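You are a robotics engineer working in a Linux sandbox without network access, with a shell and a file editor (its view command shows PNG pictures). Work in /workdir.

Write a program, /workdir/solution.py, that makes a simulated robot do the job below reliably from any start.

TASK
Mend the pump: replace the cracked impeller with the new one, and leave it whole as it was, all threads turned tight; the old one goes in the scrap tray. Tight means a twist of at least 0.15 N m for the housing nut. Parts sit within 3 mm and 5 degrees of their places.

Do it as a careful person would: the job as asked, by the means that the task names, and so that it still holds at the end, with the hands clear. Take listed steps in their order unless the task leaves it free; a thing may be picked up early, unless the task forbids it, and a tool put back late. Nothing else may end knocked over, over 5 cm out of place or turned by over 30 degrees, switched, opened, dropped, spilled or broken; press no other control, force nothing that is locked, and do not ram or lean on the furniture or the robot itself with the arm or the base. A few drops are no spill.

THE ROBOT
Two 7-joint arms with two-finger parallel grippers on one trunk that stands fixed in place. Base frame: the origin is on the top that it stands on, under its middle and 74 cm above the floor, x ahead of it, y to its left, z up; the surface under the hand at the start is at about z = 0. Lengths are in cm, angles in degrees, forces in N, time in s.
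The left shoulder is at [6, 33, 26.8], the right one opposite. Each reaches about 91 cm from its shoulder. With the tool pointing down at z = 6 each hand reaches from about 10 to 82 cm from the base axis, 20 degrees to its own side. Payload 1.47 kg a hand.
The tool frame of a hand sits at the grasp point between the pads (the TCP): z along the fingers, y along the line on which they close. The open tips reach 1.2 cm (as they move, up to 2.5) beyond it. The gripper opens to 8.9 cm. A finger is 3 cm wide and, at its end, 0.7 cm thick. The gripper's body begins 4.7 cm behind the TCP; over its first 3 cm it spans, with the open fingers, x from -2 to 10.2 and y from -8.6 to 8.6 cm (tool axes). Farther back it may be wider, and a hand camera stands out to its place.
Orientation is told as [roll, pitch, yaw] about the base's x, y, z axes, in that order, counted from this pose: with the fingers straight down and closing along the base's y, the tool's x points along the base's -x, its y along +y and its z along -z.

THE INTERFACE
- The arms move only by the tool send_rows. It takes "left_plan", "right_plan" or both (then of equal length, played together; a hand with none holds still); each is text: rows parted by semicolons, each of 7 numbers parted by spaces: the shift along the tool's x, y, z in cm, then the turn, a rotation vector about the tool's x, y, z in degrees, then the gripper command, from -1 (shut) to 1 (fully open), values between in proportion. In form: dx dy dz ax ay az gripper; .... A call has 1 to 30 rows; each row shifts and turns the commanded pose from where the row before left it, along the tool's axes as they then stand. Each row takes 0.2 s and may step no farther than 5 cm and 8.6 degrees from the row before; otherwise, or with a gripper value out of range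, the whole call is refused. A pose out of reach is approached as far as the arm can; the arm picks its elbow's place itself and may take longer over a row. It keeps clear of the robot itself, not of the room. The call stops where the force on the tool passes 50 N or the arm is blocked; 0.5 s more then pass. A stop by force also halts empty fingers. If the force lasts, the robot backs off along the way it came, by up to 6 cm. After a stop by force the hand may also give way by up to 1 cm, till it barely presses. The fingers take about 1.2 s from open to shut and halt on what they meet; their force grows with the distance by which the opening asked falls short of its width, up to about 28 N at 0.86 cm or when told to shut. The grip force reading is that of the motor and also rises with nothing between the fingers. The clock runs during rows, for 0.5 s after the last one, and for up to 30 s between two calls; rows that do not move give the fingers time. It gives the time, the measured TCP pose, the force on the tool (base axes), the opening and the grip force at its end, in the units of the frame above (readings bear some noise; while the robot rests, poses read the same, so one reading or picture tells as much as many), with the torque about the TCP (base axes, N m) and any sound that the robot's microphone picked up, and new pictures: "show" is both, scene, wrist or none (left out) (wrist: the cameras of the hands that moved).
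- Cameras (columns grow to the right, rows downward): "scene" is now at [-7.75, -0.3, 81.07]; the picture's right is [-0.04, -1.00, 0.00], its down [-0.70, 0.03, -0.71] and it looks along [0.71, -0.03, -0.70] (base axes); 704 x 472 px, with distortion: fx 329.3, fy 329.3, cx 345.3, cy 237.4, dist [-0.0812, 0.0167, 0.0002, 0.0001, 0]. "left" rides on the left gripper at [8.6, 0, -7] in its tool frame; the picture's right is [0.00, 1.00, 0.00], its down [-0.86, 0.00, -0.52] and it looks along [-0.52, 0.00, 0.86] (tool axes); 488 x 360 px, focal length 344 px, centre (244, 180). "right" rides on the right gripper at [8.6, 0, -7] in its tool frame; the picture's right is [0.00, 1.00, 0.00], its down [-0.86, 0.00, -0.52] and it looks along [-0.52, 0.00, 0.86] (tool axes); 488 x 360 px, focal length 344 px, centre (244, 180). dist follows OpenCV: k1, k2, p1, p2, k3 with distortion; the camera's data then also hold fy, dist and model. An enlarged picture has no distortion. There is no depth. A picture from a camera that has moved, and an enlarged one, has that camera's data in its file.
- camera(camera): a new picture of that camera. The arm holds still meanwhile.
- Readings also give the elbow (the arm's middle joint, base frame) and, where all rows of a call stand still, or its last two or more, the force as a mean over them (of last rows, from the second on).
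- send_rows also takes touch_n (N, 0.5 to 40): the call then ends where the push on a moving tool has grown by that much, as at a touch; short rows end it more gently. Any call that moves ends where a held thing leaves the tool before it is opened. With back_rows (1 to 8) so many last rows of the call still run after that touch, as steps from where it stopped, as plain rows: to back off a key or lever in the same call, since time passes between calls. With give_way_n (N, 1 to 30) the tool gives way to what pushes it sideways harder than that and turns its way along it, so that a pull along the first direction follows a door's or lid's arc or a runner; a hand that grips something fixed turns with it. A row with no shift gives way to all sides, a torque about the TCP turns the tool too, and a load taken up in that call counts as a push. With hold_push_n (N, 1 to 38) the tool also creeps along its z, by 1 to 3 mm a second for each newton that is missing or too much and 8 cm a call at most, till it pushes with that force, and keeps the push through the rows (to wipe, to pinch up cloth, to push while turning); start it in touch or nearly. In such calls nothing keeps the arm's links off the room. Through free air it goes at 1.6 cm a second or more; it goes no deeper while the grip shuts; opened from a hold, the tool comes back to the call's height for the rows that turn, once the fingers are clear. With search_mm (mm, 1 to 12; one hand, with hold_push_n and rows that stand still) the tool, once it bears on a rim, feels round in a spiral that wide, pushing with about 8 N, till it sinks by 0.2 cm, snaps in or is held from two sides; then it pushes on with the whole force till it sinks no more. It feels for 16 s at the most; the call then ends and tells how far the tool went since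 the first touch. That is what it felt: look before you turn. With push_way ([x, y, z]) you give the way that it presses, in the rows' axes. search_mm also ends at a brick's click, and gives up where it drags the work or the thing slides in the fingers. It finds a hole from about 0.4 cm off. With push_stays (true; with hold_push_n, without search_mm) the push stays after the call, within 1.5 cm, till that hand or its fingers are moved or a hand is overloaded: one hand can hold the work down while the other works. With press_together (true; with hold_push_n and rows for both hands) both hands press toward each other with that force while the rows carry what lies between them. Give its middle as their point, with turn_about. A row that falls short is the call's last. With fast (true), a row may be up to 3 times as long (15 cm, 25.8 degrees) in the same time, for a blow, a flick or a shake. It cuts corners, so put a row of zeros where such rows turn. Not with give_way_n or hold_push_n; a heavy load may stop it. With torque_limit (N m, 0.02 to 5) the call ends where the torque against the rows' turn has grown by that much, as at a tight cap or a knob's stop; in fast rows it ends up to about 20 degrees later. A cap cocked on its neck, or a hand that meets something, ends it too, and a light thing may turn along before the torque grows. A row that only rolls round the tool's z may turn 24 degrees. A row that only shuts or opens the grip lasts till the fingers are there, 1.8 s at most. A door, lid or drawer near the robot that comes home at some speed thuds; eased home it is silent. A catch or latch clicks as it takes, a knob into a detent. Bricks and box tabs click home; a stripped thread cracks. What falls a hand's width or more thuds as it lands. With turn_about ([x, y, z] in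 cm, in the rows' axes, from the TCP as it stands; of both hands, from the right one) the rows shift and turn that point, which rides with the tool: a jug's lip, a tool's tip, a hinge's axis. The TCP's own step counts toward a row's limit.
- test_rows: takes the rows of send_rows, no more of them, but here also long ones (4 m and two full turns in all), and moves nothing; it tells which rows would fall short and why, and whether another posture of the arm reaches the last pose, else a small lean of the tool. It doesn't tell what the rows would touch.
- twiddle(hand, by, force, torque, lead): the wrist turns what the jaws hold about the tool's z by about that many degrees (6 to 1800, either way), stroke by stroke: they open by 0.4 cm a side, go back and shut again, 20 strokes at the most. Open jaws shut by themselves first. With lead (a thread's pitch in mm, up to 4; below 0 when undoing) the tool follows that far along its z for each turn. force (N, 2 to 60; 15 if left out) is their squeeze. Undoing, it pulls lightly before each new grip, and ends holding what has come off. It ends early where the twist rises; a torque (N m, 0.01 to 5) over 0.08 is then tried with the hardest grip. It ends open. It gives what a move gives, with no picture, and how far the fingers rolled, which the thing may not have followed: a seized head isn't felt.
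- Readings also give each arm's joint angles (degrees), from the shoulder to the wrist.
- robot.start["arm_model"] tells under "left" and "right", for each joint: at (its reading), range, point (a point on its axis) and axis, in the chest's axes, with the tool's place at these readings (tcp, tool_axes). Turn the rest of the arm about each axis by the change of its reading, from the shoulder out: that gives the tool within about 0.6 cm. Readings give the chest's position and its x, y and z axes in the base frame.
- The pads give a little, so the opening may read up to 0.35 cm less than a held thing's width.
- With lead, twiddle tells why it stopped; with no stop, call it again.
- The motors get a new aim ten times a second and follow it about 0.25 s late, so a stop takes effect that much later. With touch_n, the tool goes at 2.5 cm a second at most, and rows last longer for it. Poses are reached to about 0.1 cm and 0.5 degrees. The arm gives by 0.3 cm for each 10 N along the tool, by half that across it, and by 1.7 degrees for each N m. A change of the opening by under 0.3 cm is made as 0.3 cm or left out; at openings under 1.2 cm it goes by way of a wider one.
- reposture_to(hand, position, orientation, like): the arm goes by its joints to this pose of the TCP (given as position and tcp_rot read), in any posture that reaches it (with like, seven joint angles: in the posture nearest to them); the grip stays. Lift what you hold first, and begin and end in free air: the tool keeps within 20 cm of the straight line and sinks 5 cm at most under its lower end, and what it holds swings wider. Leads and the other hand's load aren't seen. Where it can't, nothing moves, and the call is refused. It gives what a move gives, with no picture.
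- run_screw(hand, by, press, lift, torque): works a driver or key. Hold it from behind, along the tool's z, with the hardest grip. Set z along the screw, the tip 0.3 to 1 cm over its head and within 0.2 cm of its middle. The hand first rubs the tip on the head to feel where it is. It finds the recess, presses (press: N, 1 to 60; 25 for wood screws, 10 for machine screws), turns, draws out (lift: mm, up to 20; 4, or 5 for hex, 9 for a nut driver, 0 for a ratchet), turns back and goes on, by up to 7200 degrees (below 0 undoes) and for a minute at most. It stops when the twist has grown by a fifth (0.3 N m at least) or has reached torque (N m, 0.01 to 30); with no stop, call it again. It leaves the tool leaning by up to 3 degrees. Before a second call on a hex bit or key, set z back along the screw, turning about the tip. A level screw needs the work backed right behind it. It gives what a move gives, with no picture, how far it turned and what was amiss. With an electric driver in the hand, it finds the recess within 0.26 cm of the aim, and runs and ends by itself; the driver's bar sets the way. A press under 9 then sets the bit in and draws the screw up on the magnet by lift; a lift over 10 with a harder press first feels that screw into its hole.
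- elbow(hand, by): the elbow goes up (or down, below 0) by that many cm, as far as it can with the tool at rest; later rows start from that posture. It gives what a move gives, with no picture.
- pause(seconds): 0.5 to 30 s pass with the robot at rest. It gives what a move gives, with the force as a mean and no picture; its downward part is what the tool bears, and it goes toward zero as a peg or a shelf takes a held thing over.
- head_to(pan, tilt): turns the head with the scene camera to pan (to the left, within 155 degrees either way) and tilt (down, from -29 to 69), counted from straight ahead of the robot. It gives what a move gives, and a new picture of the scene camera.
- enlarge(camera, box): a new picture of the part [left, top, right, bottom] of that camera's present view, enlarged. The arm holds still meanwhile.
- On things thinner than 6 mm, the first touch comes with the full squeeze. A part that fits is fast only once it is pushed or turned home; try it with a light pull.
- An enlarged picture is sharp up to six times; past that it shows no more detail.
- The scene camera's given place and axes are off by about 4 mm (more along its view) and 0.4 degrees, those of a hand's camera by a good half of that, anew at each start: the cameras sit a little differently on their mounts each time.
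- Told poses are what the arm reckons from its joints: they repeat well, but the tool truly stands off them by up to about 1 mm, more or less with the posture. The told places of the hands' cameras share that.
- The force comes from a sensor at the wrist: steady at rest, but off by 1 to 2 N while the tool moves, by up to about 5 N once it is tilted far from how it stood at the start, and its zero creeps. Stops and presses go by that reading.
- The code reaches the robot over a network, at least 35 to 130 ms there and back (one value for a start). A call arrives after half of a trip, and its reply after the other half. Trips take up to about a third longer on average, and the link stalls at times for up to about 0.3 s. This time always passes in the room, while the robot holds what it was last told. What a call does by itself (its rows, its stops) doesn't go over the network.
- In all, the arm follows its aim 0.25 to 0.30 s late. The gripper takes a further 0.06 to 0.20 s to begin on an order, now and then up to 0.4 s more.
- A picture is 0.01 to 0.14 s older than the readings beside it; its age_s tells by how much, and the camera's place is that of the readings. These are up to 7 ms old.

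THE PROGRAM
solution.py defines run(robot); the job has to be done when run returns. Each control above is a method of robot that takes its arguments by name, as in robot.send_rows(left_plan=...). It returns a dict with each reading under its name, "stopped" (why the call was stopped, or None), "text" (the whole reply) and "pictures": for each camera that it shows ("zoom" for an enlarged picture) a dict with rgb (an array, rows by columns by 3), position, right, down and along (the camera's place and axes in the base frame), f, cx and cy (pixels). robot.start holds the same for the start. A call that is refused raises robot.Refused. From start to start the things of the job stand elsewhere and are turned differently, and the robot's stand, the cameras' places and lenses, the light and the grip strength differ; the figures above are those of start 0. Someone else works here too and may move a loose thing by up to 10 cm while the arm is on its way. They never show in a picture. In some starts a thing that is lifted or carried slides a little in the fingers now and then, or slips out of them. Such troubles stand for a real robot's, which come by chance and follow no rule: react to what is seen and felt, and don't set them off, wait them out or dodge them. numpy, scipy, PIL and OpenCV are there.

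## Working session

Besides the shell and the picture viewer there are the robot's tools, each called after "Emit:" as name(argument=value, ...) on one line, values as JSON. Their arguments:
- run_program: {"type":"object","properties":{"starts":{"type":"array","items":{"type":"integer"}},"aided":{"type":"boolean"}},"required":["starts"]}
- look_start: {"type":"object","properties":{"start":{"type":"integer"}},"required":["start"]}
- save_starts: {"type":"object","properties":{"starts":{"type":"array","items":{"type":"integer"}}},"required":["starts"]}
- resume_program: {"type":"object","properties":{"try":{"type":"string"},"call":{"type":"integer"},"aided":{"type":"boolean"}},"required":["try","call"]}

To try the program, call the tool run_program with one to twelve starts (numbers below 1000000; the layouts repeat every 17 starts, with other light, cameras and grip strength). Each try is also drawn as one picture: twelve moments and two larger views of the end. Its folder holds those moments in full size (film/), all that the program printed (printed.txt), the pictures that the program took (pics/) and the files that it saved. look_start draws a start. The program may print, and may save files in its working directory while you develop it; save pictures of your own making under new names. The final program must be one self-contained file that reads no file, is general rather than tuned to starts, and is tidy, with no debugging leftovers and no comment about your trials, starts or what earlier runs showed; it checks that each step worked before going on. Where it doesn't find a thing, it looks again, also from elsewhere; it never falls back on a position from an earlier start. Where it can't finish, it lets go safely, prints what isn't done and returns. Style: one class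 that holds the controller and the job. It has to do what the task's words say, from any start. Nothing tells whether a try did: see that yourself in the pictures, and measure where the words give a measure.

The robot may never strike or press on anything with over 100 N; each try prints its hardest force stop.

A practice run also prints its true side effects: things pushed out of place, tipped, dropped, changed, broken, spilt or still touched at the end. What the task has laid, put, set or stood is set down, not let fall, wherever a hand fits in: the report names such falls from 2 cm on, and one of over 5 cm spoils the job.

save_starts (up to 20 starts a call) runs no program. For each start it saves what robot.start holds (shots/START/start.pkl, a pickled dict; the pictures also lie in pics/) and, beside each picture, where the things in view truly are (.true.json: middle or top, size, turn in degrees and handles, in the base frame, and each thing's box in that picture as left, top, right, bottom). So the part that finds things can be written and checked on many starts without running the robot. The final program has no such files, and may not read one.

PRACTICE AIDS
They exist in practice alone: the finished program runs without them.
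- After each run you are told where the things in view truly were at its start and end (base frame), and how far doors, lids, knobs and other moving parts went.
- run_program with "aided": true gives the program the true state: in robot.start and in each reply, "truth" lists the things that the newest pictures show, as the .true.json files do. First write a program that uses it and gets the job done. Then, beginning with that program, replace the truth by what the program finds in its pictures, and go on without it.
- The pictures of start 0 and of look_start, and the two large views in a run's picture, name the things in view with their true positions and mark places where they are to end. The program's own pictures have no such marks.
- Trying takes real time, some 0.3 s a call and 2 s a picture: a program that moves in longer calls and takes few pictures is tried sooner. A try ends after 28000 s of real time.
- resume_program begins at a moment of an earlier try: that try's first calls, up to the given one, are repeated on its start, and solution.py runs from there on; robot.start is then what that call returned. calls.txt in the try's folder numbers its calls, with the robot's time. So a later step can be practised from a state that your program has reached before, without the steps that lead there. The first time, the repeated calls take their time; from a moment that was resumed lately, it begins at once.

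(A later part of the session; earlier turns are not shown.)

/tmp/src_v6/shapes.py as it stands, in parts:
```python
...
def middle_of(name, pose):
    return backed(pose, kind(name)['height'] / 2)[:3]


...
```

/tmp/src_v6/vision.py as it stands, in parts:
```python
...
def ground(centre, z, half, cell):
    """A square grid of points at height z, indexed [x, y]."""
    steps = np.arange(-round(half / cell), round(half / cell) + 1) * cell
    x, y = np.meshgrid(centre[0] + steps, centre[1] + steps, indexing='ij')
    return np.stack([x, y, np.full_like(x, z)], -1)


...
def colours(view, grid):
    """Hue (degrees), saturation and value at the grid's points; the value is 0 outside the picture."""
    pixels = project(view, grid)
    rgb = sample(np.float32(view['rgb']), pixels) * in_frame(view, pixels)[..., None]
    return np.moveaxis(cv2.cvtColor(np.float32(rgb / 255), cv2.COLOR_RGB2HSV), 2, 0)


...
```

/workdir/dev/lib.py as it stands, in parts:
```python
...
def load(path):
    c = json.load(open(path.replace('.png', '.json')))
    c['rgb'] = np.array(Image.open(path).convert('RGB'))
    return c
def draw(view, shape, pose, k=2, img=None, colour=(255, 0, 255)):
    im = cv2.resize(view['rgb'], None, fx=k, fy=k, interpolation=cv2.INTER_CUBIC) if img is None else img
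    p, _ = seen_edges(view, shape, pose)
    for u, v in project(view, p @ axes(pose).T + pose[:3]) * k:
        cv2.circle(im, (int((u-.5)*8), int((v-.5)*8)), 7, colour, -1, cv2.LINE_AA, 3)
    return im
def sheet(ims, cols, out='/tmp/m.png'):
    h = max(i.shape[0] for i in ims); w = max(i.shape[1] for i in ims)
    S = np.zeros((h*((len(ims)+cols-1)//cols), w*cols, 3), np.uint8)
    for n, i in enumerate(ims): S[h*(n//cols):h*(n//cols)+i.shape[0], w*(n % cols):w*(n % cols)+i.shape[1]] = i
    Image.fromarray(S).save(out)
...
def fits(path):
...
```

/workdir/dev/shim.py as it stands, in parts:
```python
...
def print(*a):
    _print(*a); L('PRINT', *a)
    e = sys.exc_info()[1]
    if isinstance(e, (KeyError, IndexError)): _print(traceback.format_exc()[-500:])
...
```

```bash
cd /workdir && python3 dev/ev.py runs/039_start30[3579] runs/039_start31[01] | cut -c1-900; n=$(grep -n "first nut slipped" runs/039_start305/log.txt | head -1 | cut -d: -f1); sed -n "$((n-8)),+330p" runs/039_start305/log.txt | grep "match\|goal\|grasp\|PRINT\|pick_up\|set_down" | cut -c1-150 | head -90
```

```text
039_start303 s6 c307 #28 new impeller r3.25 [-0.5  0.8] q1.00 | s8 c441 ['heard: thud', 'stopped in row 7 (left hand): the held thing left the tool; the commanded | s8 c441 the first nut slipped out of the fingers. | s8 c446 #50 first nut r3 [ 2.4 -1.5] q0.41 | s8 c446 #51 first nut r3 [ 2.1 -1.6] q0.59 | s8 c451 #52 first nut r3 [ 2.9 -1.4] q0.96
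039_start305 s5 c289 #24 tray r3 [-0.5 -1.3] q1.00 | s6 c309 #28 new impeller r3 [-0.4 -1.2] q0.99 | s6 c314 #29 new impeller r1 [0. 0.] q0.00 | s6 c314 #30 new impeller r1 [0. 0.] q0.00 | s6 c314 the new impeller is not where it was seen. | s6 c320 #31 new impeller r3 [0. 0.] q0.00 | s6 c320 #32 new impeller r3 [0. 0.] q0.00 | s6 c325 #33 new impeller r3 [0. 0.] q0.00 | s6 c325 #34 new impeller r3 [0. 0.] q0.00 | s6 c329 #35 new impeller r11 [-4.4  8.9] q0.88 | s8 c455 ['stopped in row 4 (left hand): the held thing left the tool; the commanded pose is now th | s8 c455 the first nut slipped out of the fingers. | s8 c460 #56 first nut r3 [2.2 2. ] q0.20 | s8 c460 #57 first nut r3 [1.4 0.4] q0.38
039_start307 s5 c297 #27 old impeller r2 [1.4 0.4] q0.57 | s5 c297 #28 old impeller r2 [0.6 0.7] q0.98 | s6 c362 the new impeller was missed by the fingers. | s6 c367 #41 new impeller r3 [-0.7 -3.1] q0.99
039_start309 s6 c308 #28 new impeller r3 [0.7 0.4] q0.97 | s6 c320 the new impeller was missed by the fingers.
039_start310 s5 c286 #24 tray r3 [0. 0.] q0.00 | s5 c291 #25 tray r3 [-0.4  0.2] q0.61 | s5 c295 #26 tray r11 [0. 0.] q0.00 | s5 c299 #27 tray r11 [-0.4  0.3] q0.68 | s5 c309 #28 tray r6.25 [-0.3  0.6] q0.61 | s5 c314 #29 tray r6.25 [0.6 1.4] q0.53 | s5 c333 #30 tray r3 [0. 0.] q0.00 | s5 c338 #31 tray r3 [-1.   0.4] q0.68 | s5 c338 the tray is not in sight. | s5 c345 #33 tray r3 [0. 0.] q0.00 | s5 c350 #34 tray r3 [-0.4  0.3] q0.67 | s5 c355 #35 tray r11 [0. 0.] q0.00 | s5 c359 #36 tray r11 [-0.4  0.2] q0.62 | s5 c362 #37 tray r6.25 [-0.1  1. ] q0.52
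039_start311 s5 c287 #24 tray r3 [-0.7  0.4] q0.97 | s6 c307 #28 pump r3 [-0.2 -0.2] q0.63 | s6 c310 #29 pump r3 [-0.   0.2] q0.62 | s6 c313 #30 pump r3 [0.1 0.2] q0.52 | s6 c316 #31 pump r3 [0.1 0. ] q0.57 | s6 c319 #32 pump r3 [ 0.1 -0.2] q0.60 | s6 c322 #33 pump r3 [-0.1 -0.2] q0.60 | s6 c327 #34 new impeller r3 [0.6 0.8] q0.98 | s8 c467 #57 first nut r1 [1.  0.3] q0.19 | s8 c467 #58 first nut r1 [1.  0.4] q0.22 | s8 c467 the first nut is not where it was seen. | s8 c473 #59 first nut r3 [1.8 1.6] q0.25 | s8 c473 #60 first nut r3 [1.2 1.9] q0.41 | s8 c478 #61 first nut r3 [2.5 0.5] q0.35
    match 55 first nut r 0.8 [ 37.85 -15.15   3.82 123.33  -2.05  -0.57] q 0.96 moved [-0.07  0.01 -0.1 ] 0.0s n 3
    grasp [ 0.07  0.04 -3.23  4.14  0.    0.  ]
    goal [ 30.52 -15.29  13.7  120.12   0.     0.  ] cost 0.0
PRINT To run the first nut down: the first nut slipped out of the fingers.
> pick_up first nut
    goal [ 37.75 -15.11  15.9   60.     0.     0.  ] cost 0.0
    match 56 first nut r 3 [ 39.99 -13.12   0.9  124.37   0.     0.  ] q 0.20 moved [2.23 1.99 0.  ] 0.0s n 1
    match 57 first nut r 3 [ 39.1  -14.75   1.61 192.44 -13.79  62.5 ] q 0.38 moved [1.36 0.36 0.69] 1.9s n 68
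    goal [ 37.75 -15.11  15.9  180.     0.     0.  ] cost 0.0
    match 58 first nut r 3 [ 39.86 -13.13   0.9  127.22   0.     0.  ] q 0.14 moved [2.11 1.98 0.  ] 0.0s n 1
    match 59 first nut r 3 [ 40.69 -15.62   2.   269.39 -89.99   0.97] q 0.32 moved [ 2.93 -0.52  1.08] 0.9s n 34
    match 60 first nut r 2.6 [ 41.58 -14.11   0.9    0.33   0.     0.  ] q 0.80 moved [-0.36  0.12  0.  ] 0.0s n 1
    match 61 first nut r 2.6 [ 41.93 -14.21   2.84  87.72 180.     0.  ] q 0.93 moved [-0.56  0.19  2.82] 1.4s n 68
    match 62 first nut r 2.6 [ 51.84 -12.13   0.    -0.72   0.     0.  ] q 0.31 moved [-0.25  1.38  0.  ] 0.0s n 1
    match 63 first nut r 2.6 [ 54.12 -13.1    1.1  274.71 -89.7   -7.39] q 0.55 moved [2.05 0.41 1.08] 1.3s n 34
    match 64 first nut r 2.6 [ 18.31 -17.3    0.9   -1.96   0.     0.  ] q 0.24 moved [ 0.1  -0.56  0.  ] 0.0s n 1
    match 65 first nut r 2.6 [ 17.53 -18.14   4.   179.96   0.07  90.  ] q 0.58 moved [-0.68 -1.4   3.08] 1.4s n 68
    match 66 first nut r 2.6 [ 43.18 -34.88   0.9    0.54   0.     0.  ] q 0.21 moved [ 1.18 -1.76  0.  ] 0.0s n 1
    match 67 first nut r 2.6 [ 42.25 -30.53   1.61 167.85  13.47  62.57] q 0.38 moved [-0.31  3.25  1.59] 1.4s n 68
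    match 68 first nut r 2.6 [ 43.18 -37.81   0.9   -0.38   0.     0.  ] q 0.11 moved [1.18 1.56 0.  ] 0.0s n 1
    match 69 first nut r 2.6 [ 42.02 -37.72   0.71 188.07  -8.99  63.37] q 0.37 moved [-0.54  2.48  0.69] 1.5s n 68
    goal [ 41.93 -14.21  16.84   0.     0.     0.  ] cost 0.0
    match 70 first nut r 2 [ 41.92 -14.17   2.84  87.09 180.     0.  ] q 0.91 moved [-0.01  0.04  0.  ] 0.0s n 1
    match 71 first nut r 2 [ 41.92 -14.16   2.84  86.49 180.     0.  ] q 0.91 moved [-0.37  0.05  2.82] 1.3s n 68
    goal [ 41.51 -14.96   3.82  62.91  26.71 -13.66] cost 6.262
    match 72 first nut r 1 [ 41.93 -14.17   2.84  90.85 180.     0.  ] q 0.92 moved [ 0.01 -0.    0.  ] 0.0s n 1
    match 73 first nut r 1 [ 41.94 -14.17   2.84  92.82 180.     0.  ] q 0.93 moved [-0.7  -1.38  2.82] 1.2s n 68
    match 74 first nut r 0.8 [  41.97  -13.99    5.83  414.94 -170.82   55.89] q 0.99 moved [ 0.04  0.13 -0.08] 0.0s n 3
    grasp [   0.36    0.02   -1.45  335.53    1.62 -150.25]
> set_down
    match 75 first nut r 0.8 [  41.98  -14.      5.83  411.43 -169.01   60.77] q 0.99 moved [ 0.   -0.01 -0.01] 0.1s n 3
    grasp [   0.35    0.01   -1.46  335.31    1.58 -150.38]
    goal [ 16.57  -0.15   3.93 235.9  -24.34  16.86] cost 2.961
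> pick_up first nut
    goal [ 16.    -1.    17.84 180.     0.     0.  ] cost 0.0
    match 76 first nut r 3 [  16.03   -1.08    2.84  748.85 -103.76 -146.36] q 0.92 moved [ 0.03 -0.08  0.  ] 0.0s n 1
    match 77 first nut r 3 [ 16.03  -1.08   2.84  89.83 180.     0.  ] q 0.91 moved [ 0.04 -0.08  1.92] 1.3s n 68
    goal [ 16.61  -0.39   3.84 230.65 -22.84  19.53] cost 3.418
    match 78 first nut r 1 [  16.04   -1.03    2.84  747.37 -107.48 -143.64] q 0.94 moved [0.01 0.05 0.  ] 0.0s n 1
    match 79 first nut r 0.8 [  15.98   -0.98    5.8   835.49   19.64 -177.9 ] q 1.00 moved [-0.   -0.03  0.03] 0.0s n 3
    grasp [   0.34    0.01   -1.34  693.92    1.02 -150.83]
> set_down
    match 80 first nut r 0.8 [  15.96   -1.01    5.8  1237.11   80.05 -160.3 ] q 0.99 moved [-0.01 -0.02  0.  ] 0.0s n 3
    grasp [   0.36    0.02   -1.35 1053.63   -1.01 -150.85]
    goal [ 16.53  -0.18   3.85 235.61 -24.16  16.3 ] cost 2.914
> pick_up first nut
    goal [ 16.    -1.    17.84 180.     0.     0.  ] cost 0.0
    match 81 first nut r 3 [  16.02   -0.81    2.84 1110.9    99.    149.89] q 0.91 moved [0.02 0.19 0.  ] 0.0s n 1
    match 82 first nut r 3 [ 16.02  -0.81   2.84  89.19 180.     0.  ] q 0.91 moved [0.03 0.19 1.92] 1.4s n 68
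    goal [ 16.56  -0.11   3.83 232.11 -23.89  18.1 ] cost 3.068
    match 83 first nut r 1 [  16.02   -0.82    2.84 1111.09   98.51  150.21] q 0.97 moved [-0. -0.  0.] 0.0s n 1
    match 84 first nut r 0.8 [  16.04   -0.77    5.77 1602.53   97.92 -149.57] q 1.00 moved [ 0.06 -0.    0.02] 0.0s n 3
    grasp [   0.25    0.05   -1.3  1409.47    1.71 -151.25]
> set_down
    match 85 first nut r 0.8 [  16.04   -0.78    5.79 1607.58  106.95 -143.42] q 0.99 moved [ 0.   -0.01  0.01] 0.1s n 3
    grasp [   0.26    0.06   -1.3  1407.1     1.12 -151.15]
    goal [ 16.33  -0.21   3.85 243.75 -25.78  12.95] cost 2.886
> pick_up first nut
    goal [ 16.    -1.    17.84 180.     0.     0.  ] cost 0.0
    match 86 first nut r 3 [  15.92   -0.92    2.84 1827.47  -86.61 -157.33] q 0.89 moved [-0.08  0.08  0.  ] 0.0s n 1
    match 87 first nut r 3 [ 15.92  -0.92   2.84  87.72 180.     0.  ] q 0.91 moved [-0.06  0.08  1.92] 1.4s n 68
    goal [ 16.31  -0.11   3.83 244.97 -26.98  13.07] cost 3.0
    match 88 first nut r 1 [  15.9    -0.93    2.84 1826.73  -88.65 -156.19] q 0.96 moved [-0.02 -0.    0.  ] 0.0s n 1
    match 89 first nut r 0.8 [  15.84   -0.86    5.82 1677.46  174.44  -40.99] q 0.99 moved [-0.03  0.02  0.03] 0.0s n 3
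    grasp [   0.26   -0.03   -1.27 1406.7    -2.34 -150.87]
> set_down
    match 90 first nut r 0.8 [  15.85   -0.9     5.82 1359.49  176.91   28.15] q 1.00 moved [ 0.01 -0.04  0.  ] 0.0s n 3
    grasp [   0.29   -0.01   -1.28 1042.99   -4.04 -150.75]
    goal [ 16.38  -0.21   3.83 243.94 -26.57  12.12] cost 2.921
> pick_up first nut
    goal [ 16.    -1.    17.85 180.     0.     0.  ] cost 0.0
    match 91 first nut r 3 [  16.04   -1.04    2.85 1106.6    87.25  155.73] q 0.89 moved [ 0.04 -0.04  0.  ] 0.0s n 1
    match 92 first nut r 3 [ 16.05  -1.04   2.84  90.52 180.     0.  ] q 0.89 moved [ 0.04 -0.03  1.92] 1.3s n 68
    goal [ 16.41  -0.22   3.87 244.48 -27.84  11.56] cost 3.017
    match 93 first nut r 1 [  16.05   -1.03    2.85 1107.13   85.82  156.52] q 0.99 moved [0.01 0.01 0.  ] 0.0s n 1
    match 94 first nut r 0.8 [  16.11   -1.07    5.83 1174.47   13.74 -178.22] q 0.99 moved [ 0.05 -0.02  0.03] 0.1s n 3
    grasp [   0.3     0.05   -1.29 1058.57   11.27 -149.92]
> set_down
    match 95 first nut r 0.8 [  16.15   -1.04    5.84 1559.95   49.22 -171.87] q 1.00 moved [0.04 0.03 0.01] 0.0s n 3
    grasp [   0.27    0.07   -1.26 1420.33   10.46 -150.18]
    goal [ 16.43  -0.26   3.86 237.64 -23.73  17.46] cost 2.946
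PRINT To run the first nut down: the first nut does not come squarely into the hand.
> pick_up first nut
    goal [ 16.    -1.    17.89 210.     0.     0.  ] cost 0.0
    match 96 first nut r 3 [  15.95   -0.85    2.89 1831.48  -91.71 -150.32] q 0.78 moved [-0.05  0.15  0.  ] 0.0s n 1
    match 97 first nut r 3 [ 15.94  -0.89   2.84  91.02 180.     0.  ] q 0.89 moved [0.02 0.09 1.92] 1.4s n 68
    goal [ 16.4   -0.12   3.82 238.98 -25.71  15.46] cost 3.0
    match 98 first nut r 1 [ 15.89  -0.88   2.84  91.93 180.     0.  ] q 0.97 moved [-0.05  0.01  0.  ] 0.0s n 1
    match 99 first nut r 0.8 [  15.9    -0.88    5.9  -310.52  168.69  -59.96] q 0.99 moved [0.08 0.01 0.1 ] 0.0s n 3
    grasp [   0.33    0.06   -1.21 -573.62   -1.53 -151.04]
```

```bash
cd /workdir && for s in 307 309; do n=$(grep -n "missed by" runs/039_start$s/log.txt | head -1 | cut -d: -f1); sed -n "$((n-14)),+26p" runs/039_start$s/log.txt | grep -v "^>" | cut -c1-170; echo; done
```

```text
    goal [  38.    -7.    15.9 -180.     0.     0. ] cost 0.0
   350 send 556.0 r [37.92, -6.91, 19.98] [0.3, 0.0, -180.0] F [-0.7, 1.0, 0.5] Tz 0.01 w 8.84 j7 -5.3   
   351 send 558.5 r [37.96, -6.93, 15.91] [0.2, 0.1, -180.0] F [-0.3, 0.4, 0.2] Tz 0.02 w 8.84 j7 -6.3  {'touch_n': 12} 
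    match 39 new impeller r 3 [ 37.81  -6.9    0.94 -30.39   0.06   0.21] q 0.98 moved [-0.19  0.1   0.04] 0.1s n 1
    goal [  37.82   -6.9     3.59 -165.39    0.06    0.21] cost 0.022
   355 send 562.4 r [37.81, -6.85, 9.1] [-0.5, -0.3, -165.3] F [-0.5, 0.3, 0.4] Tz 0.01 w 5.96 j7 -21.4  {'touch_n': 12} 
    match 40 new impeller r 1 [ 37.81  -6.89   0.97 -30.41  -0.11   0.08] q 1.00 moved [-0.    0.    0.03] 0.1s n 1
   358 send 564.1 r [37.81, -6.93, 7.6] [0.0, -0.4, -165.3] F [-0.5, 0.3, 0.4] Tz 0.01 w 5.96 j7 -21.8  {'touch_n': 12} 
   359 send 566.1 r [37.82, -6.9, 5.21] [0.2, 0.0, -165.3] F [-1.1, 0.6, 1.4] Tz -0.01 w 5.96 j7 -22.9  {'touch_n': 6} ['stopped in row 3 (right hand): TOUCH']
   360 send 566.9 r [37.84, -6.91, 5.29] [0.1, 0.0, -165.2] F [-0.5, 0.6, 0.3] Tz 0.01 w 5.96 j7 -23.0   
   361 send 567.7 r [37.85, -6.92, 5.3] [0.1, 0.0, -165.2] F [-0.3, 0.5, 0.4] Tz 0.02 w 5.96 j7 -23.0   
   362 send 568.7 r [37.9, -6.86, 8.62] [-0.5, -0.2, -165.2] F [-0.2, 0.4, 0.2] Tz 0.01 w 5.96 j7 -21.6   
PRINT To fit the new impeller: the new impeller was missed by the fingers.
    goal [  37.81   -6.89   15.97 -210.      0.      0.  ] cost 0.0
   366 send 571.5 r [37.92, -6.9, 19.98] [-0.1, 0.1, 149.8] F [-0.3, 0.7, 0.2] Tz 0.02 w 8.84 j7 24.0   
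   367 send 574.0 r [37.86, -6.94, 15.99] [-0.1, 0.0, 149.9] F [-0.2, 0.5, 0.4] Tz 0.02 w 8.84 j7 24.2  {'touch_n': 12} 
    match 41 new impeller r 3 [ 37.14  -9.99   0.93 -30.04   0.08   0.12] q 0.99 moved [-0.67 -3.09 -0.04] 0.1s n 1
    goal [  37.14   -9.99    3.58 -120.04    0.08    0.12] cost 0.014
   371 send 577.3 r [37.19, -9.98, 19.96] [-0.3, 0.0, -119.9] F [-0.2, 0.6, 0.3] Tz 0.01 w 5.96 j7 -57.8   

    goal [ 18.02  -7.99  15.9  120.     0.     0.  ] cost 0.001
   307 send 481.5 l [18.03, -7.96, 20.01] [0.0, 0.0, 120.0] F [0.0, -0.3, 0.1] Tz 0.0 w 8.83 j7 22.0   
   308 send 484.0 l [18.04, -7.93, 15.88] [0.2, 0.0, 120.0] F [0.3, -0.4, 0.2] Tz 0.0 w 8.83 j7 17.8  {'touch_n': 12} 
    match 28 new impeller r 3 [18.69 -7.55  0.82  2.95  0.02  0.27] q 0.97 moved [ 0.67  0.44 -0.08] 0.1s n 1
    goal [ 18.7   -7.55   3.47 182.95   0.02   0.27] cost 2.011
   312 send 486.7 l [18.8, -7.58, 20.04] [0.1, -0.4, -177.0] F [0.4, -0.4, 0.6] Tz 0.0 w 5.96 j7 81.8   
   313 send 492.0 l [18.81, -7.56, 8.92] [0.1, -0.3, -177.1] F [0.3, -0.2, 0.1] Tz 0.0 w 5.96 j7 69.2  {'touch_n': 12} 
    match 29 new impeller r 1 [18.67 -7.62  0.87  2.91  0.06  0.26] q 1.00 moved [-0.03 -0.07  0.05] 0.1s n 1
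   316 send 493.7 l [18.62, -7.61, 7.48] [0.1, -0.3, -177.2] F [0.4, -0.3, 0.2] Tz 0.01 w 5.96 j7 65.8  {'touch_n': 12} 
   317 send 496.1 l [18.59, -7.71, 4.11] [0.2, -0.3, -177.3] F [-1.9, -0.6, 3.0] Tz -0.11 w 5.96 j7 59.6  {'touch_n': 6} ['stopped in row 3 (left hand): TOUCH']
   318 send 496.8 l [18.68, -7.56, 4.29] [-0.3, -0.2, -177.1] F [0.3, -0.3, 0.1] Tz 0.0 w 5.96 j7 60.4   
   319 send 497.6 l [18.71, -7.67, 4.31] [-0.3, -0.2, -177.1] F [0.6, -0.3, 0.0] Tz -0.01 w 5.96 j7 60.4   
   320 send 498.6 l [18.81, -7.56, 8.54] [-0.1, -0.2, -176.7] F [0.3, -0.4, 0.0] Tz 0.0 w 5.96 j7 68.6   
PRINT To fit the new impeller: the new impeller was missed by the fingers.
    goal [ 18.67  -7.62  15.87 120.     0.     0.  ] cost 0.0
   324 send 501.8 l [18.76, -7.65, 20.06] [-0.2, -0.1, 120.2] F [0.6, -0.3, -0.2] Tz 0.01 w 8.83 j7 21.6   
   325 send 504.3 l [18.76, -7.58, 15.88] [-0.2, -0.2, 120.4] F [0.3, -0.4, 0.0] Tz 0.0 w 8.83 j7 17.9  {'touch_n': 12} 
    match 30 new impeller r 3 [18.7  -7.57  0.83  2.96 -0.02  0.41] q 0.99 moved [ 0.04  0.05 -0.03] 0.1s n 1
    goal [ 18.64  -7.31   3.8  227.93  -9.56  -2.58] cost 1.027
   329 send 508.3 l [17.9, -4.6, 19.96] [8.3, -4.9, -132.2] F [0.6, -0.5, 0.2] Tz -0.01 w 5.96 j7 133.6   
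```

```bash
cd /workdir && cat > /tmp/a.py <<'E'
exec(open('/workdir/dev/lib.py').read())
F={d['n']:d for d in fits('runs/039_start310')}
ims=[]
for n in (24,25,26,27,28,31):
    d=F[n]; print(n,d['name'],d['q'],d['pose'],d['guess'],d['held'], d['hand']); ims.append(draw(d['view'],d['shape'],d['pose'],1))
sheet(ims,3)
E
python3 /tmp/a.py; grep "match.*tray" runs/039_start310/log.txt | tail -4 | cut -c1-150
```

```text
24 tray 0.0 [ 81.753  -9.202   0.9   -89.949   0.      0.   ] [ 81.753  -9.202   0.9   -89.949   0.      0.   ] old impeller [ 74.6   -11.41   13.95  -89.784   8.879 -28.851]
25 tray 0.6125 [ 81.336  -8.966   0.9   -89.583   0.      0.   ] [ 81.753  -9.202   0.9   -89.949   0.      0.   ] old impeller [  74.57   -11.34    13.93  -209.712    9.025  -28.669]
26 tray 0.0 [ 81.753  -9.202   0.9   -89.949   0.      0.   ] [ 81.753  -9.202   0.9   -89.949   0.      0.   ] old impeller [  70.78   -12.68    20.85  -120.329    8.787  -28.726]
27 tray 0.6788321167883211 [ 81.365  -8.941   0.9   -89.973   0.      0.   ] [ 81.753  -9.202   0.9   -89.949   0.      0.   ] old impeller [  66.5    -14.05    28.73  -239.63     9.349  -28.353]
28 tray 0.6051948051948052 [ 81.395  -8.984   0.9   -90.036   0.      0.   ] [81.712 -9.536  0.9    0.     0.     0.   ] old impeller [  59.87    -0.91    27.96  -320.899    0.422   -0.044]
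31 tray 0.6796657381615598 [81.349 -8.914  0.9   89.81   0.     0.   ] [82.354 -9.305  0.9    0.     0.     0.   ] old impeller [ 75.14  -11.48   13.84  -60.019   9.252 -28.59 ]
    match 87 tray r 6.25 [81.46 -8.94  0.9  90.02  0.    0.  ] q 0.66 moved [2.93 1.7  0.  ] 0.3s n 1
    match 88 tray r 6.25 [ 81.44  -8.93   0.9  -89.8    0.     0.  ] q 0.72 moved [ 2.1  -0.86  0.  ] 0.3s n 1
    match 89 tray r 2 [ 81.44  -8.93   0.9  -89.8    0.     0.  ] q 0.00 moved [0. 0. 0.] 0.2s n 1
    match 90 tray r 2 [ 81.36  -8.87   0.9  -89.88   0.     0.  ] q 0.73 moved [-0.08  0.05  0.  ] 0.3s n 1
```

View /tmp/m.png

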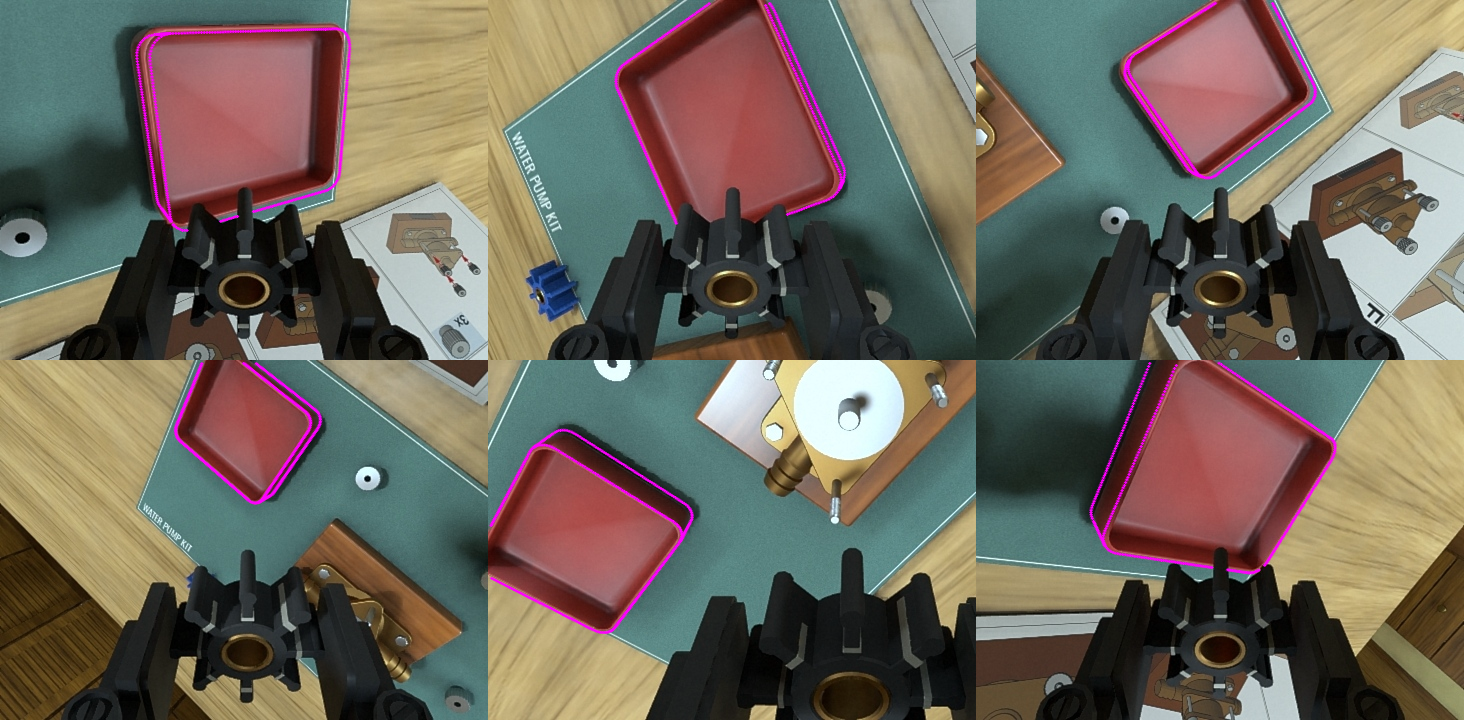

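```bash
cd /workdir && cat > /tmp/a.py <<'E'
exec(open('/workdir/dev/lib.py').read())
rows=[]
for r in sorted(glob.glob('runs/03[3-9]*')):
    if not os.path.exists(r+'/fits.pkl'): continue
    out=[]
    with open(r + '/fits.pkl', 'rb') as f:
        while True:
            try: d = pickle.load(f)
            except EOFError: break
            if d['name']=='tray' and d['hand'] is not None:
                v=d['view']; v['rgb']=cv2.imdecode(v['jpg'],1)
                mid=middle_of('tray',d['pose']); patch=ground(mid,mid[2],.6*8.5,.12*8.5); h,s,val=colours(v,patch)
                red=((h<13)|(h>340))&(val>.2)
                out.append('%s%.2f/%.2f/%.2f'%('H' if v.get('dist') is None and v['eye'][2]>60 else '', d['q'],(red&(s>.45)).mean(),(red&(s>.3)).mean()))
    print(r[5:], ' '.join(out[:6]))
E
python3 /tmp/a.py
```

```text
033_start105 H0.65/0.99/0.99 0.79/0.94/0.94 0.88/0.67/0.67
033_start134 H0.76/1.00/1.00 0.75/0.95/0.97 0.86/0.74/0.88
033_start139 H0.74/1.00/1.00 0.81/0.95/0.95 0.89/0.79/0.79
033_start142 H0.86/0.90/0.92 0.93/0.93/0.93 0.89/0.80/0.80
033_start143 H0.59/0.83/0.95 0.88/0.91/0.98 0.87/0.74/0.79
033_start156 H0.75/0.99/0.99 1.00/0.96/0.96 0.94/0.78/0.78
033_start159 H0.81/0.93/0.94 0.88/0.93/0.93 0.92/0.79/0.79
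033_start210 H0.79/0.90/0.93 0.88/0.93/0.93 0.92/0.80/0.80
034_start156 
035_start144 H0.70/1.00/1.00 0.98/0.96/0.97 0.92/0.86/0.90
035_start145 H0.82/0.91/0.93
035_start146 H0.77/0.94/0.94
035_start147 H0.70/1.00/1.00 0.97/1.00/1.00
035_start148 H0.62/0.88/0.93
035_start149 H0.56/0.92/0.94 0.93/0.96/0.96 0.72/0.74/0.74 0.87/0.74/0.74
035_start150 H0.77/0.93/0.93
035_start151 H0.46/0.99/0.99
036_start145 0.86/0.98/0.98 0.93/0.85/0.86
037_start146 H0.77/0.94/0.94 0.94/0.97/0.98 0.96/0.79/0.81
037_start147 H0.70/1.00/1.00 0.76/0.98/0.98 1.00/0.96/0.97 0.72/0.89/0.90
037_start148 H0.62/0.87/0.93 0.99/0.96/0.96 0.91/0.80/0.80
037_start149 H0.56/0.92/0.94 0.76/0.95/0.95 0.83/0.93/0.93 0.89/0.77/0.83
037_start150 H0.77/0.93/0.93 0.87/0.92/0.92 0.95/0.89/0.89 0.81/0.91/0.93 0.95/0.91/0.91 0.82/0.93/0.93
037_start151 H0.45/1.00/1.00 0.68/0.88/0.98 0.73/0.89/1.00 0.98/0.88/1.00 0.71/0.98/1.00 1.00/0.34/1.00
038_start147 H0.69/1.00/1.00 0.96/0.90/0.90 0.80/0.89/0.89
038_start149 H0.55/0.92/0.94 0.77/0.96/0.97 0.81/0.78/0.84
038_start150 H0.77/0.93/0.93 0.82/0.77/0.77
038_start151 H0.44/1.00/1.00 1.00/0.39/0.99 0.97/0.66/0.90
038_start152 H0.83/0.93/0.95 0.71/0.87/0.89 0.89/0.92/0.93 0.92/0.59/0.60
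038_start153 H0.77/0.99/0.99 0.94/0.33/0.96 0.52/0.31/0.88 0.65/0.81/0.82 1.00/0.69/0.91
038_start154 H0.69/1.00/1.00 1.00/0.93/0.96 1.00/0.76/0.90
038_start155 H0.71/0.92/0.95 0.79/0.93/0.94 0.87/0.82/0.86
039_start300 H0.70/0.99/0.99 0.75/0.97/0.98 0.86/0.70/0.88
039_start301 H0.78/0.94/0.94 0.99/0.98/0.98 0.94/0.87/0.87
039_start302 H0.87/0.93/0.94 0.86/0.96/0.96 0.83/0.68/0.85
039_start303 H0.79/0.92/0.93 0.93/0.93/0.93 0.91/0.60/0.74
039_start304 H0.67/0.98/0.98 0.85/0.87/0.98 0.88/0.40/0.85
039_start305 H0.74/0.93/0.95 1.00/0.98/0.98 0.89/0.75/0.75
039_start306 H0.48/1.00/1.00 0.64/0.99/0.99 0.68/0.99/0.99 1.00/1.00/1.00 0.92/0.86/0.87
039_start307 H0.54/1.00/1.00 0.74/0.91/0.97 0.92/0.44/0.86
039_start308 H0.61/0.84/0.95 0.80/0.98/1.00 0.94/0.85/0.85
039_start309 H0.77/0.98/0.98 0.77/0.94/0.94 0.92/0.65/0.67
039_start310 H0.70/1.00/1.00 0.00/0.31/0.90 0.61/0.66/0.95 0.00/0.22/0.76 0.68/0.75/0.95 0.61/0.66/1.00
039_start311 H0.56/0.85/0.95 0.97/0.98/0.98 0.83/0.86/0.86
```

```bash
cd /workdir && n=$(grep -n "third nut is not in sight" runs/039_start311/log.txt | head -1 | cut -d: -f1); k=$(grep -n "== step 10" runs/039_start311/log.txt | cut -d: -f1); sed -n "$k,${n}p" runs/039_start311/log.txt | grep "match\|goal\|PRINT\|^>" | cut -c1-140 | head -40;  sed -n "$k,\$p" runs/039_start311/log.txt | grep "match.*third" | awk '{print}' | grep "q 0.[6-9]\|q 1" | cut -c1-140 | head -30
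```

```text
> put_on third nut 1.7 0.75
> pick_up third nut
> find third nut
> inspect third nut 3
> choose third nut
    goal [ 32.   -15.    15.92 120.     0.     0.  ] cost 0.0
    match 90 third nut r 3 [ 30.51 -16.29   0.92 119.31   0.     0.  ] q 0.20 moved [-1.49 -1.29  0.  ] 0.0s n 1
    match 91 third nut r 3 [ 30.12 -15.36   1.61  88.77  63.99  -1.37] q 0.27 moved [-1.88 -0.36  0.69] 0.9s n 34
> inspect third nut 3 120.0
> choose third nut
    goal [ 32.   -15.    15.92 240.     0.     0.  ] cost 0.0
    match 92 third nut r 3 [ 33.53 -14.15   0.92 118.05   0.     0.  ] q 0.23 moved [1.53 0.85 0.  ] 0.0s n 1
    match 93 third nut r 3 [ 32.63 -17.36   2.   173.82   9.69  89.48] q 0.33 moved [ 0.63 -2.36  1.08] 0.9s n 34
> look_round third nut
    match 94 third nut r 2.6 [ 45.93 -27.5    0.9   -0.97   0.     0.  ] q 0.35 moved [-0.35  1.94  0.  ] 0.0s n 1
    match 95 third nut r 2.6 [ 45.16 -27.31   1.61 182.86  -3.19  63.92] q 0.65 moved [-1.54  3.12  1.59] 1.4s n 68
    match 96 third nut r 2.6 [ 42.72 -31.07   0.9   -0.22   0.     0.  ] q 0.22 moved [ 0.22 -1.57  0.  ] 0.0s n 1
    match 97 third nut r 2.6 [ 40.21 -31.86   0.71 183.71  -4.14  63.87] q 0.48 moved [-2.29 -2.38 -0.21] 1.7s n 68
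    match 98 third nut r 2.6 [28.21 -8.82  0.9   0.    0.    0.  ] q 0.00 moved [0. 0. 0.] 0.0s n 1
    match 99 third nut r 2.6 [ 30.4   -7.84   3.61 435.32  61.91 -16.22] q 0.48 moved [2.19 0.97 2.69] 3.0s n 170
    match 100 third nut r 2.6 [ 47.23 -32.54   0.    -2.07   0.     0.  ] q 0.06 moved [0.27 2.71 0.  ] 0.0s n 1
    match 101 third nut r 2.6 [ 44.13 -33.56   1.61 181.03  -1.14  63.99] q 0.39 moved [-2.82  1.66  1.59] 1.4s n 68
    match 102 third nut r 2.6 [ 18.75 -20.     0.9    0.     0.     0.  ] q 0.00 moved [0. 0. 0.] 0.0s n 1
    match 103 third nut r 2.6 [ 20.41 -19.41   0.71 360.5    0.56 -64.  ] q 0.37 moved [ 1.66  0.57 -0.21] 1.3s n 68
    match 104 third nut r 2.6 [ 60.25 -41.51   0.     0.     0.     0.  ] q 0.00 moved [0. 0. 0.] 0.0s n 1
    match 105 third nut r 2.6 [ 60.23 -41.48   0.02  90.     0.     0.  ] q 0.00 moved [0. 0. 0.] 0.4s n 34
    match 106 third nut r 2.6 [52.26 13.16  0.    5.07  0.    0.  ] q 0.42 moved [ 0.99 -2.12  0.  ] 0.0s n 1
    match 107 third nut r 2.6 [ 51.09  13.06   0.71 185.11  -5.7   63.75] q 0.57 moved [-0.16 -2.22  0.69] 0.9s n 34
    match 108 third nut r 2.6 [64.92  0.66  0.    2.06  0.    0.  ] q 0.38 moved [-2.58  0.63  0.  ] 0.0s n 1
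    match 109 third nut r 2.6 [ 67.06   1.75   1.1  268.42 -89.97   2.48] q 0.71 moved [-0.41  1.72  1.08] 0.9s n 34
> inspect third nut 2
> choose third nut
    goal [ 59.72   5.51  31.91  30.    -6.83 -13.35] cost 1.5
    match 110 third nut r 2 [ 67.69   2.05   1.1  269.89 -90.     0.17] q 0.49 moved [0.62 0.3  0.  ] 0.0s n 1
    match 111 third nut r 2 [ 67.64   2.05   1.1  269.84 -90.     0.25] q 0.53 moved [ 0.49 -0.65  1.08] 0.6s n 34
> inspect third nut 2 30.0
> choose third nut
    goal [ 59.72   5.51  31.91 150.    -6.83 -13.35] cost 1.5
    match 112 third nut r 2 [ 67.95   1.97   1.1  270.1  -90.    -0.15] q 0.58 moved [0.89 0.22 0.  ] 0.0s n 1
    match 113 third nut r 2 [67.94  4.59  1.1  90.17 90.    0.27] q 0.62 moved [0.85 1.89 1.08] 0.8s n 34
    match 95 third nut r 2.6 [ 45.16 -27.31   1.61 182.86  -3.19  63.92] q 0.65 moved [-1.54  3.12  1.59] 1.4s n 68
    match 109 third nut r 2.6 [ 67.06   1.75   1.1  268.42 -89.97   2.48] q 0.71 moved [-0.41  1.72  1.08] 0.9s n 34
    match 113 third nut r 2 [67.94  4.59  1.1  90.17 90.    0.27] q 0.62 moved [0.85 1.89 1.08] 0.8s n 34
    match 115 third nut r 2.6 [ 24.68 -30.08   1.61 277.01 -63.52  -7.81] q 0.65 moved [1.03 1.64 0.69] 1.3s n 68
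    match 117 third nut r 2.6 [  0.37   4.15   1.1  267.95 -89.94   3.23] q 1.00 moved [-2.36 -0.7   1.08] 0.7s n 34
    match 127 third nut r 2.6 [ 44.9   29.17   1.1  174.04   9.34  89.51] q 0.60 moved [-1.38 -0.5   1.08] 0.6s n 34
    match 129 third nut r 2.6 [19.21 21.49  0.92 92.73  0.    0.  ] q 0.60 moved [-0.48  0.88  0.  ] 1.4s n 68
    match 133 third nut r 2.6 [  1.06  -9.57   0.71 217.66 -39.1   50.67] q 0.68 moved [-2.01 -1.22  0.69] 0.8s n 34
    match 145 third nut r 2.6 [ 50.68  47.16   0.71 180.32  -0.36  64.  ] q 0.81 moved [-0.04  1.56  0.69] 0.8s n 34
    match 151 third nut r 2 [ 51.11  48.47   0.71 162.09  19.68  60.9 ] q 0.63 moved [-0.52  1.2   0.69] 0.9s n 34
    match 152 third nut r 2 [ 50.67  46.93   0.71 179.2    0.89  63.99] q 0.65 moved [-0.01 -0.23  0.  ] 0.0s n 1
    match 153 third nut r 2 [ 50.68  47.03   0.71 180.98  -1.09  63.99] q 0.62 moved [-0.97 -0.12  0.69] 0.8s n 34
    match 155 third nut r 3 [ 68.13  13.94   1.1  427.12  82.92 -35.  ] q 0.70 moved [1.36 3.01 1.08] 0.9s n 34
    match 159 third nut r 3 [ 52.98  47.45   0.71 152.9   29.15  56.97] q 0.73 moved [ 1.73 -0.52  0.69] 1.0s n 34
    match 161 third nut r 3 [ 50.65  47.84   0.71 184.4   -4.91  63.81] q 0.64 moved [-0.58 -0.12  0.69] 1.0s n 34
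    match 169 third nut r 3 [ 45.71  -0.79   2.   177.37   4.12  89.91] q 0.61 moved [ 2.09 -0.02  1.08] 1.2s n 34
    match 181 third nut r 2.6 [ 45.61 -28.34   0.71 182.71  -3.02  63.93] q 0.64 moved [-0.64  2.1   0.69] 1.5s n 68
    match 187 third nut r 2.6 [ 18.38 -27.76   0.71 379.62  21.48 -60.29] q 0.66 moved [-0.38 -1.69 -0.21] 1.4s n 68
    match 191 third nut r 2.6 [ 20.18  22.58   0.71 373.71  15.17 -62.18] q 0.64 moved [ 0.21  0.2  -0.21] 1.8s n 68
    match 193 third nut r 2.6 [  2.07 -10.97   1.1  105.44  86.75  23.95] q 0.77 moved [-1.37  0.54  1.08] 0.7s n 34
    match 195 third nut r 2.6 [ 18.21  30.     0.71 358.53  -1.64 -63.98] q 0.80 moved [-0.06  2.33 -0.21] 1.6s n 68
    match 197 third nut r 2.6 [ 17.34  26.71   2.   213.2  -49.28  75.31] q 0.92 moved [-1.67 -3.02  1.08] 1.3s n 68
    match 199 third nut r 2.6 [ 18.76  29.29   2.   394.06  50.4  -74.56] q 0.81 moved [-1.5  -0.44  1.08] 1.4s n 68
    match 201 third nut r 2 [ 18.84  29.95   1.1  111.72  83.61  33.3 ] q 0.69 moved [0.75 2.6  0.18] 1.4s n 68
    match 203 third nut r 2 [ 17.85  26.03   2.   171.47  13.35  89.  ] q 0.72 moved [-0.3  -1.24  1.08] 1.3s n 68
    match 205 third nut r 2 [ 18.65  28.54   1.61 158.83  23.11  59.68] q 0.66 moved [ 0.72 -0.32  0.69] 1.3s n 68
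    match 206 third nut r 2 [ 19.99  28.56   2.   392.75  48.69 -75.69] q 0.62 moved [ 1.23 -0.72  0.  ] 0.0s n 1
    match 207 third nut r 2 [ 20.32  29.36   1.1  360.26   0.4  -90.  ] q 0.75 moved [2.33 0.56 0.18] 1.3s n 68
    match 209 third nut r 2 [ 19.06  28.89   0.71 261.93 -63.37   8.98] q 0.69 moved [ 1.56 -0.93 -0.21] 1.3s n 68
    match 211 third nut r 2 [ 18.6   28.51   1.61 259.37 -62.9   11.8 ] q 0.68 moved [ 1.4  -1.26  0.69] 1.3s n 68
```

```bash
cd /workdir && k=$(grep -n "== step 10" runs/039_start311/log.txt | cut -d: -f1); sed -n "$k,\$p" runs/039_start311/log.txt | grep "match.*third" | tail -14 | cut -c1-140 | head -7; cat > /tmp/a.py <<'E'
exec(open('/workdir/dev/lib.py').read())
F={d['n']:d for d in fits('runs/039_start311')}
ims=[]
ns=[n for n,d in F.items() if d['name']=='third nut' and n>89]
for n in (90,92,98,102,117,197):
    d=F[n]; print(n,d['name'],d['q'],d['pose'],d['guess'],d['held'], d['hand']); ims.append(draw(d['view'],d['shape'],d['pose'],1))
sheet(ims,3)
E
python3 /tmp/a.py; ls runs/039_start311/pics | grep -v zoom | grep png | head -30 | tr '\n' ' '
```

```text
    match 502 third nut r 2.6 [ 43.81 -31.09   0.9   -0.91   0.     0.  ] q 0.14 moved [-1.47 -1.59  0.  ] 0.0s n 1
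    match 503 third nut r 2.6 [ 42.39 -31.23   1.61 210.82 -32.79  54.96] q 0.28 moved [-2.88 -1.76  0.69] 1.0s n 68
    match 504 third nut r 2 [  5.2   -3.04   1.1  191.92 -18.59  88.06] q 0.99 moved [ 0.01 -0.    0.  ] 0.0s n 1
    match 505 third nut r 1 [  5.2   -3.07   1.1  192.49 -19.46  87.87] q 1.00 moved [-0.   -0.03  0.  ] 0.0s n 1
    match 506 third nut r 0.8 [  5.07  -3.     3.99 187.45 -17.41  88.4 ] q 0.96 moved [-0.11  0.   -0.01] 0.0s n 3
    match 507 third nut r 0.8 [  5.04  -3.04   4.01 186.29 -18.13  89.07] q 0.97 moved [-0.03 -0.04  0.01] 0.0s n 3
    match 508 third nut r 3 [ 44.06  -4.94   0.92 240.37   0.     0.  ] q 0.84 moved [0.06 0.06 0.  ] 0.0s n 1
90 third nut 0.2 [ 30.505 -16.285   0.92  119.308   0.      0.   ] [ 32.   -15.     0.92 120.     0.     0.  ] None [ 32.06 -14.97  15.92 120.1    0.     0.  ]
92 third nut 0.23404255319148937 [ 33.531 -14.154   0.92  118.046   0.      0.   ] [ 32.   -15.     0.92 120.     0.     0.  ] None [ 32.05  -14.95   15.85  240.     -0.037   0.137]
98 third nut 0.0 [28.211 -8.816  0.9    0.     0.     0.   ] [28.211 -8.816  0.9    0.     0.     0.   ] None [ 31.      0.04   28.07  273.7     0.006  -0.1  ]
102 third nut 0.0 [ 18.75 -20.     0.9    0.     0.     0.  ] [ 18.75 -20.     0.9    0.     0.     0.  ] None [ 31.      0.04   28.07  273.7     0.006  -0.1  ]
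117 third nut 1.0 [  0.368   4.146   1.1   267.946 -89.942   3.226] [ 2.729  4.847  0.02  90.     0.     0.   ] None [ 31.11   -0.02   27.98  213.5    -0.194   0.112]
197 third nut 0.9206349206349206 [ 17.337  26.711   2.    213.199 -49.279  75.31 ] [19.012 29.73   0.92  90.     0.     0.   ] None [ 31.04    0.07   28.06  158.8    -0.036  -0.093]
000_left.png 000_right.png 000_scene.png 008_scene.png 1071_left.png 1078_left.png 1087_left.png 1095_scene.png 1175_left.png 1193_left.png 1212_left.png 1235_left.png 1280_left.png 1310_left.png 1354_scene.png 1430_left.png 1438_left.png 1441_left.png 1449_left.png 1458_left.png 1485_left.png 1491_scene.png 1557_left.png 1565_left.png 1602_left.png 1610_left.png 1618_left.png 532_left.png 778_left.png 787_left.png 
```

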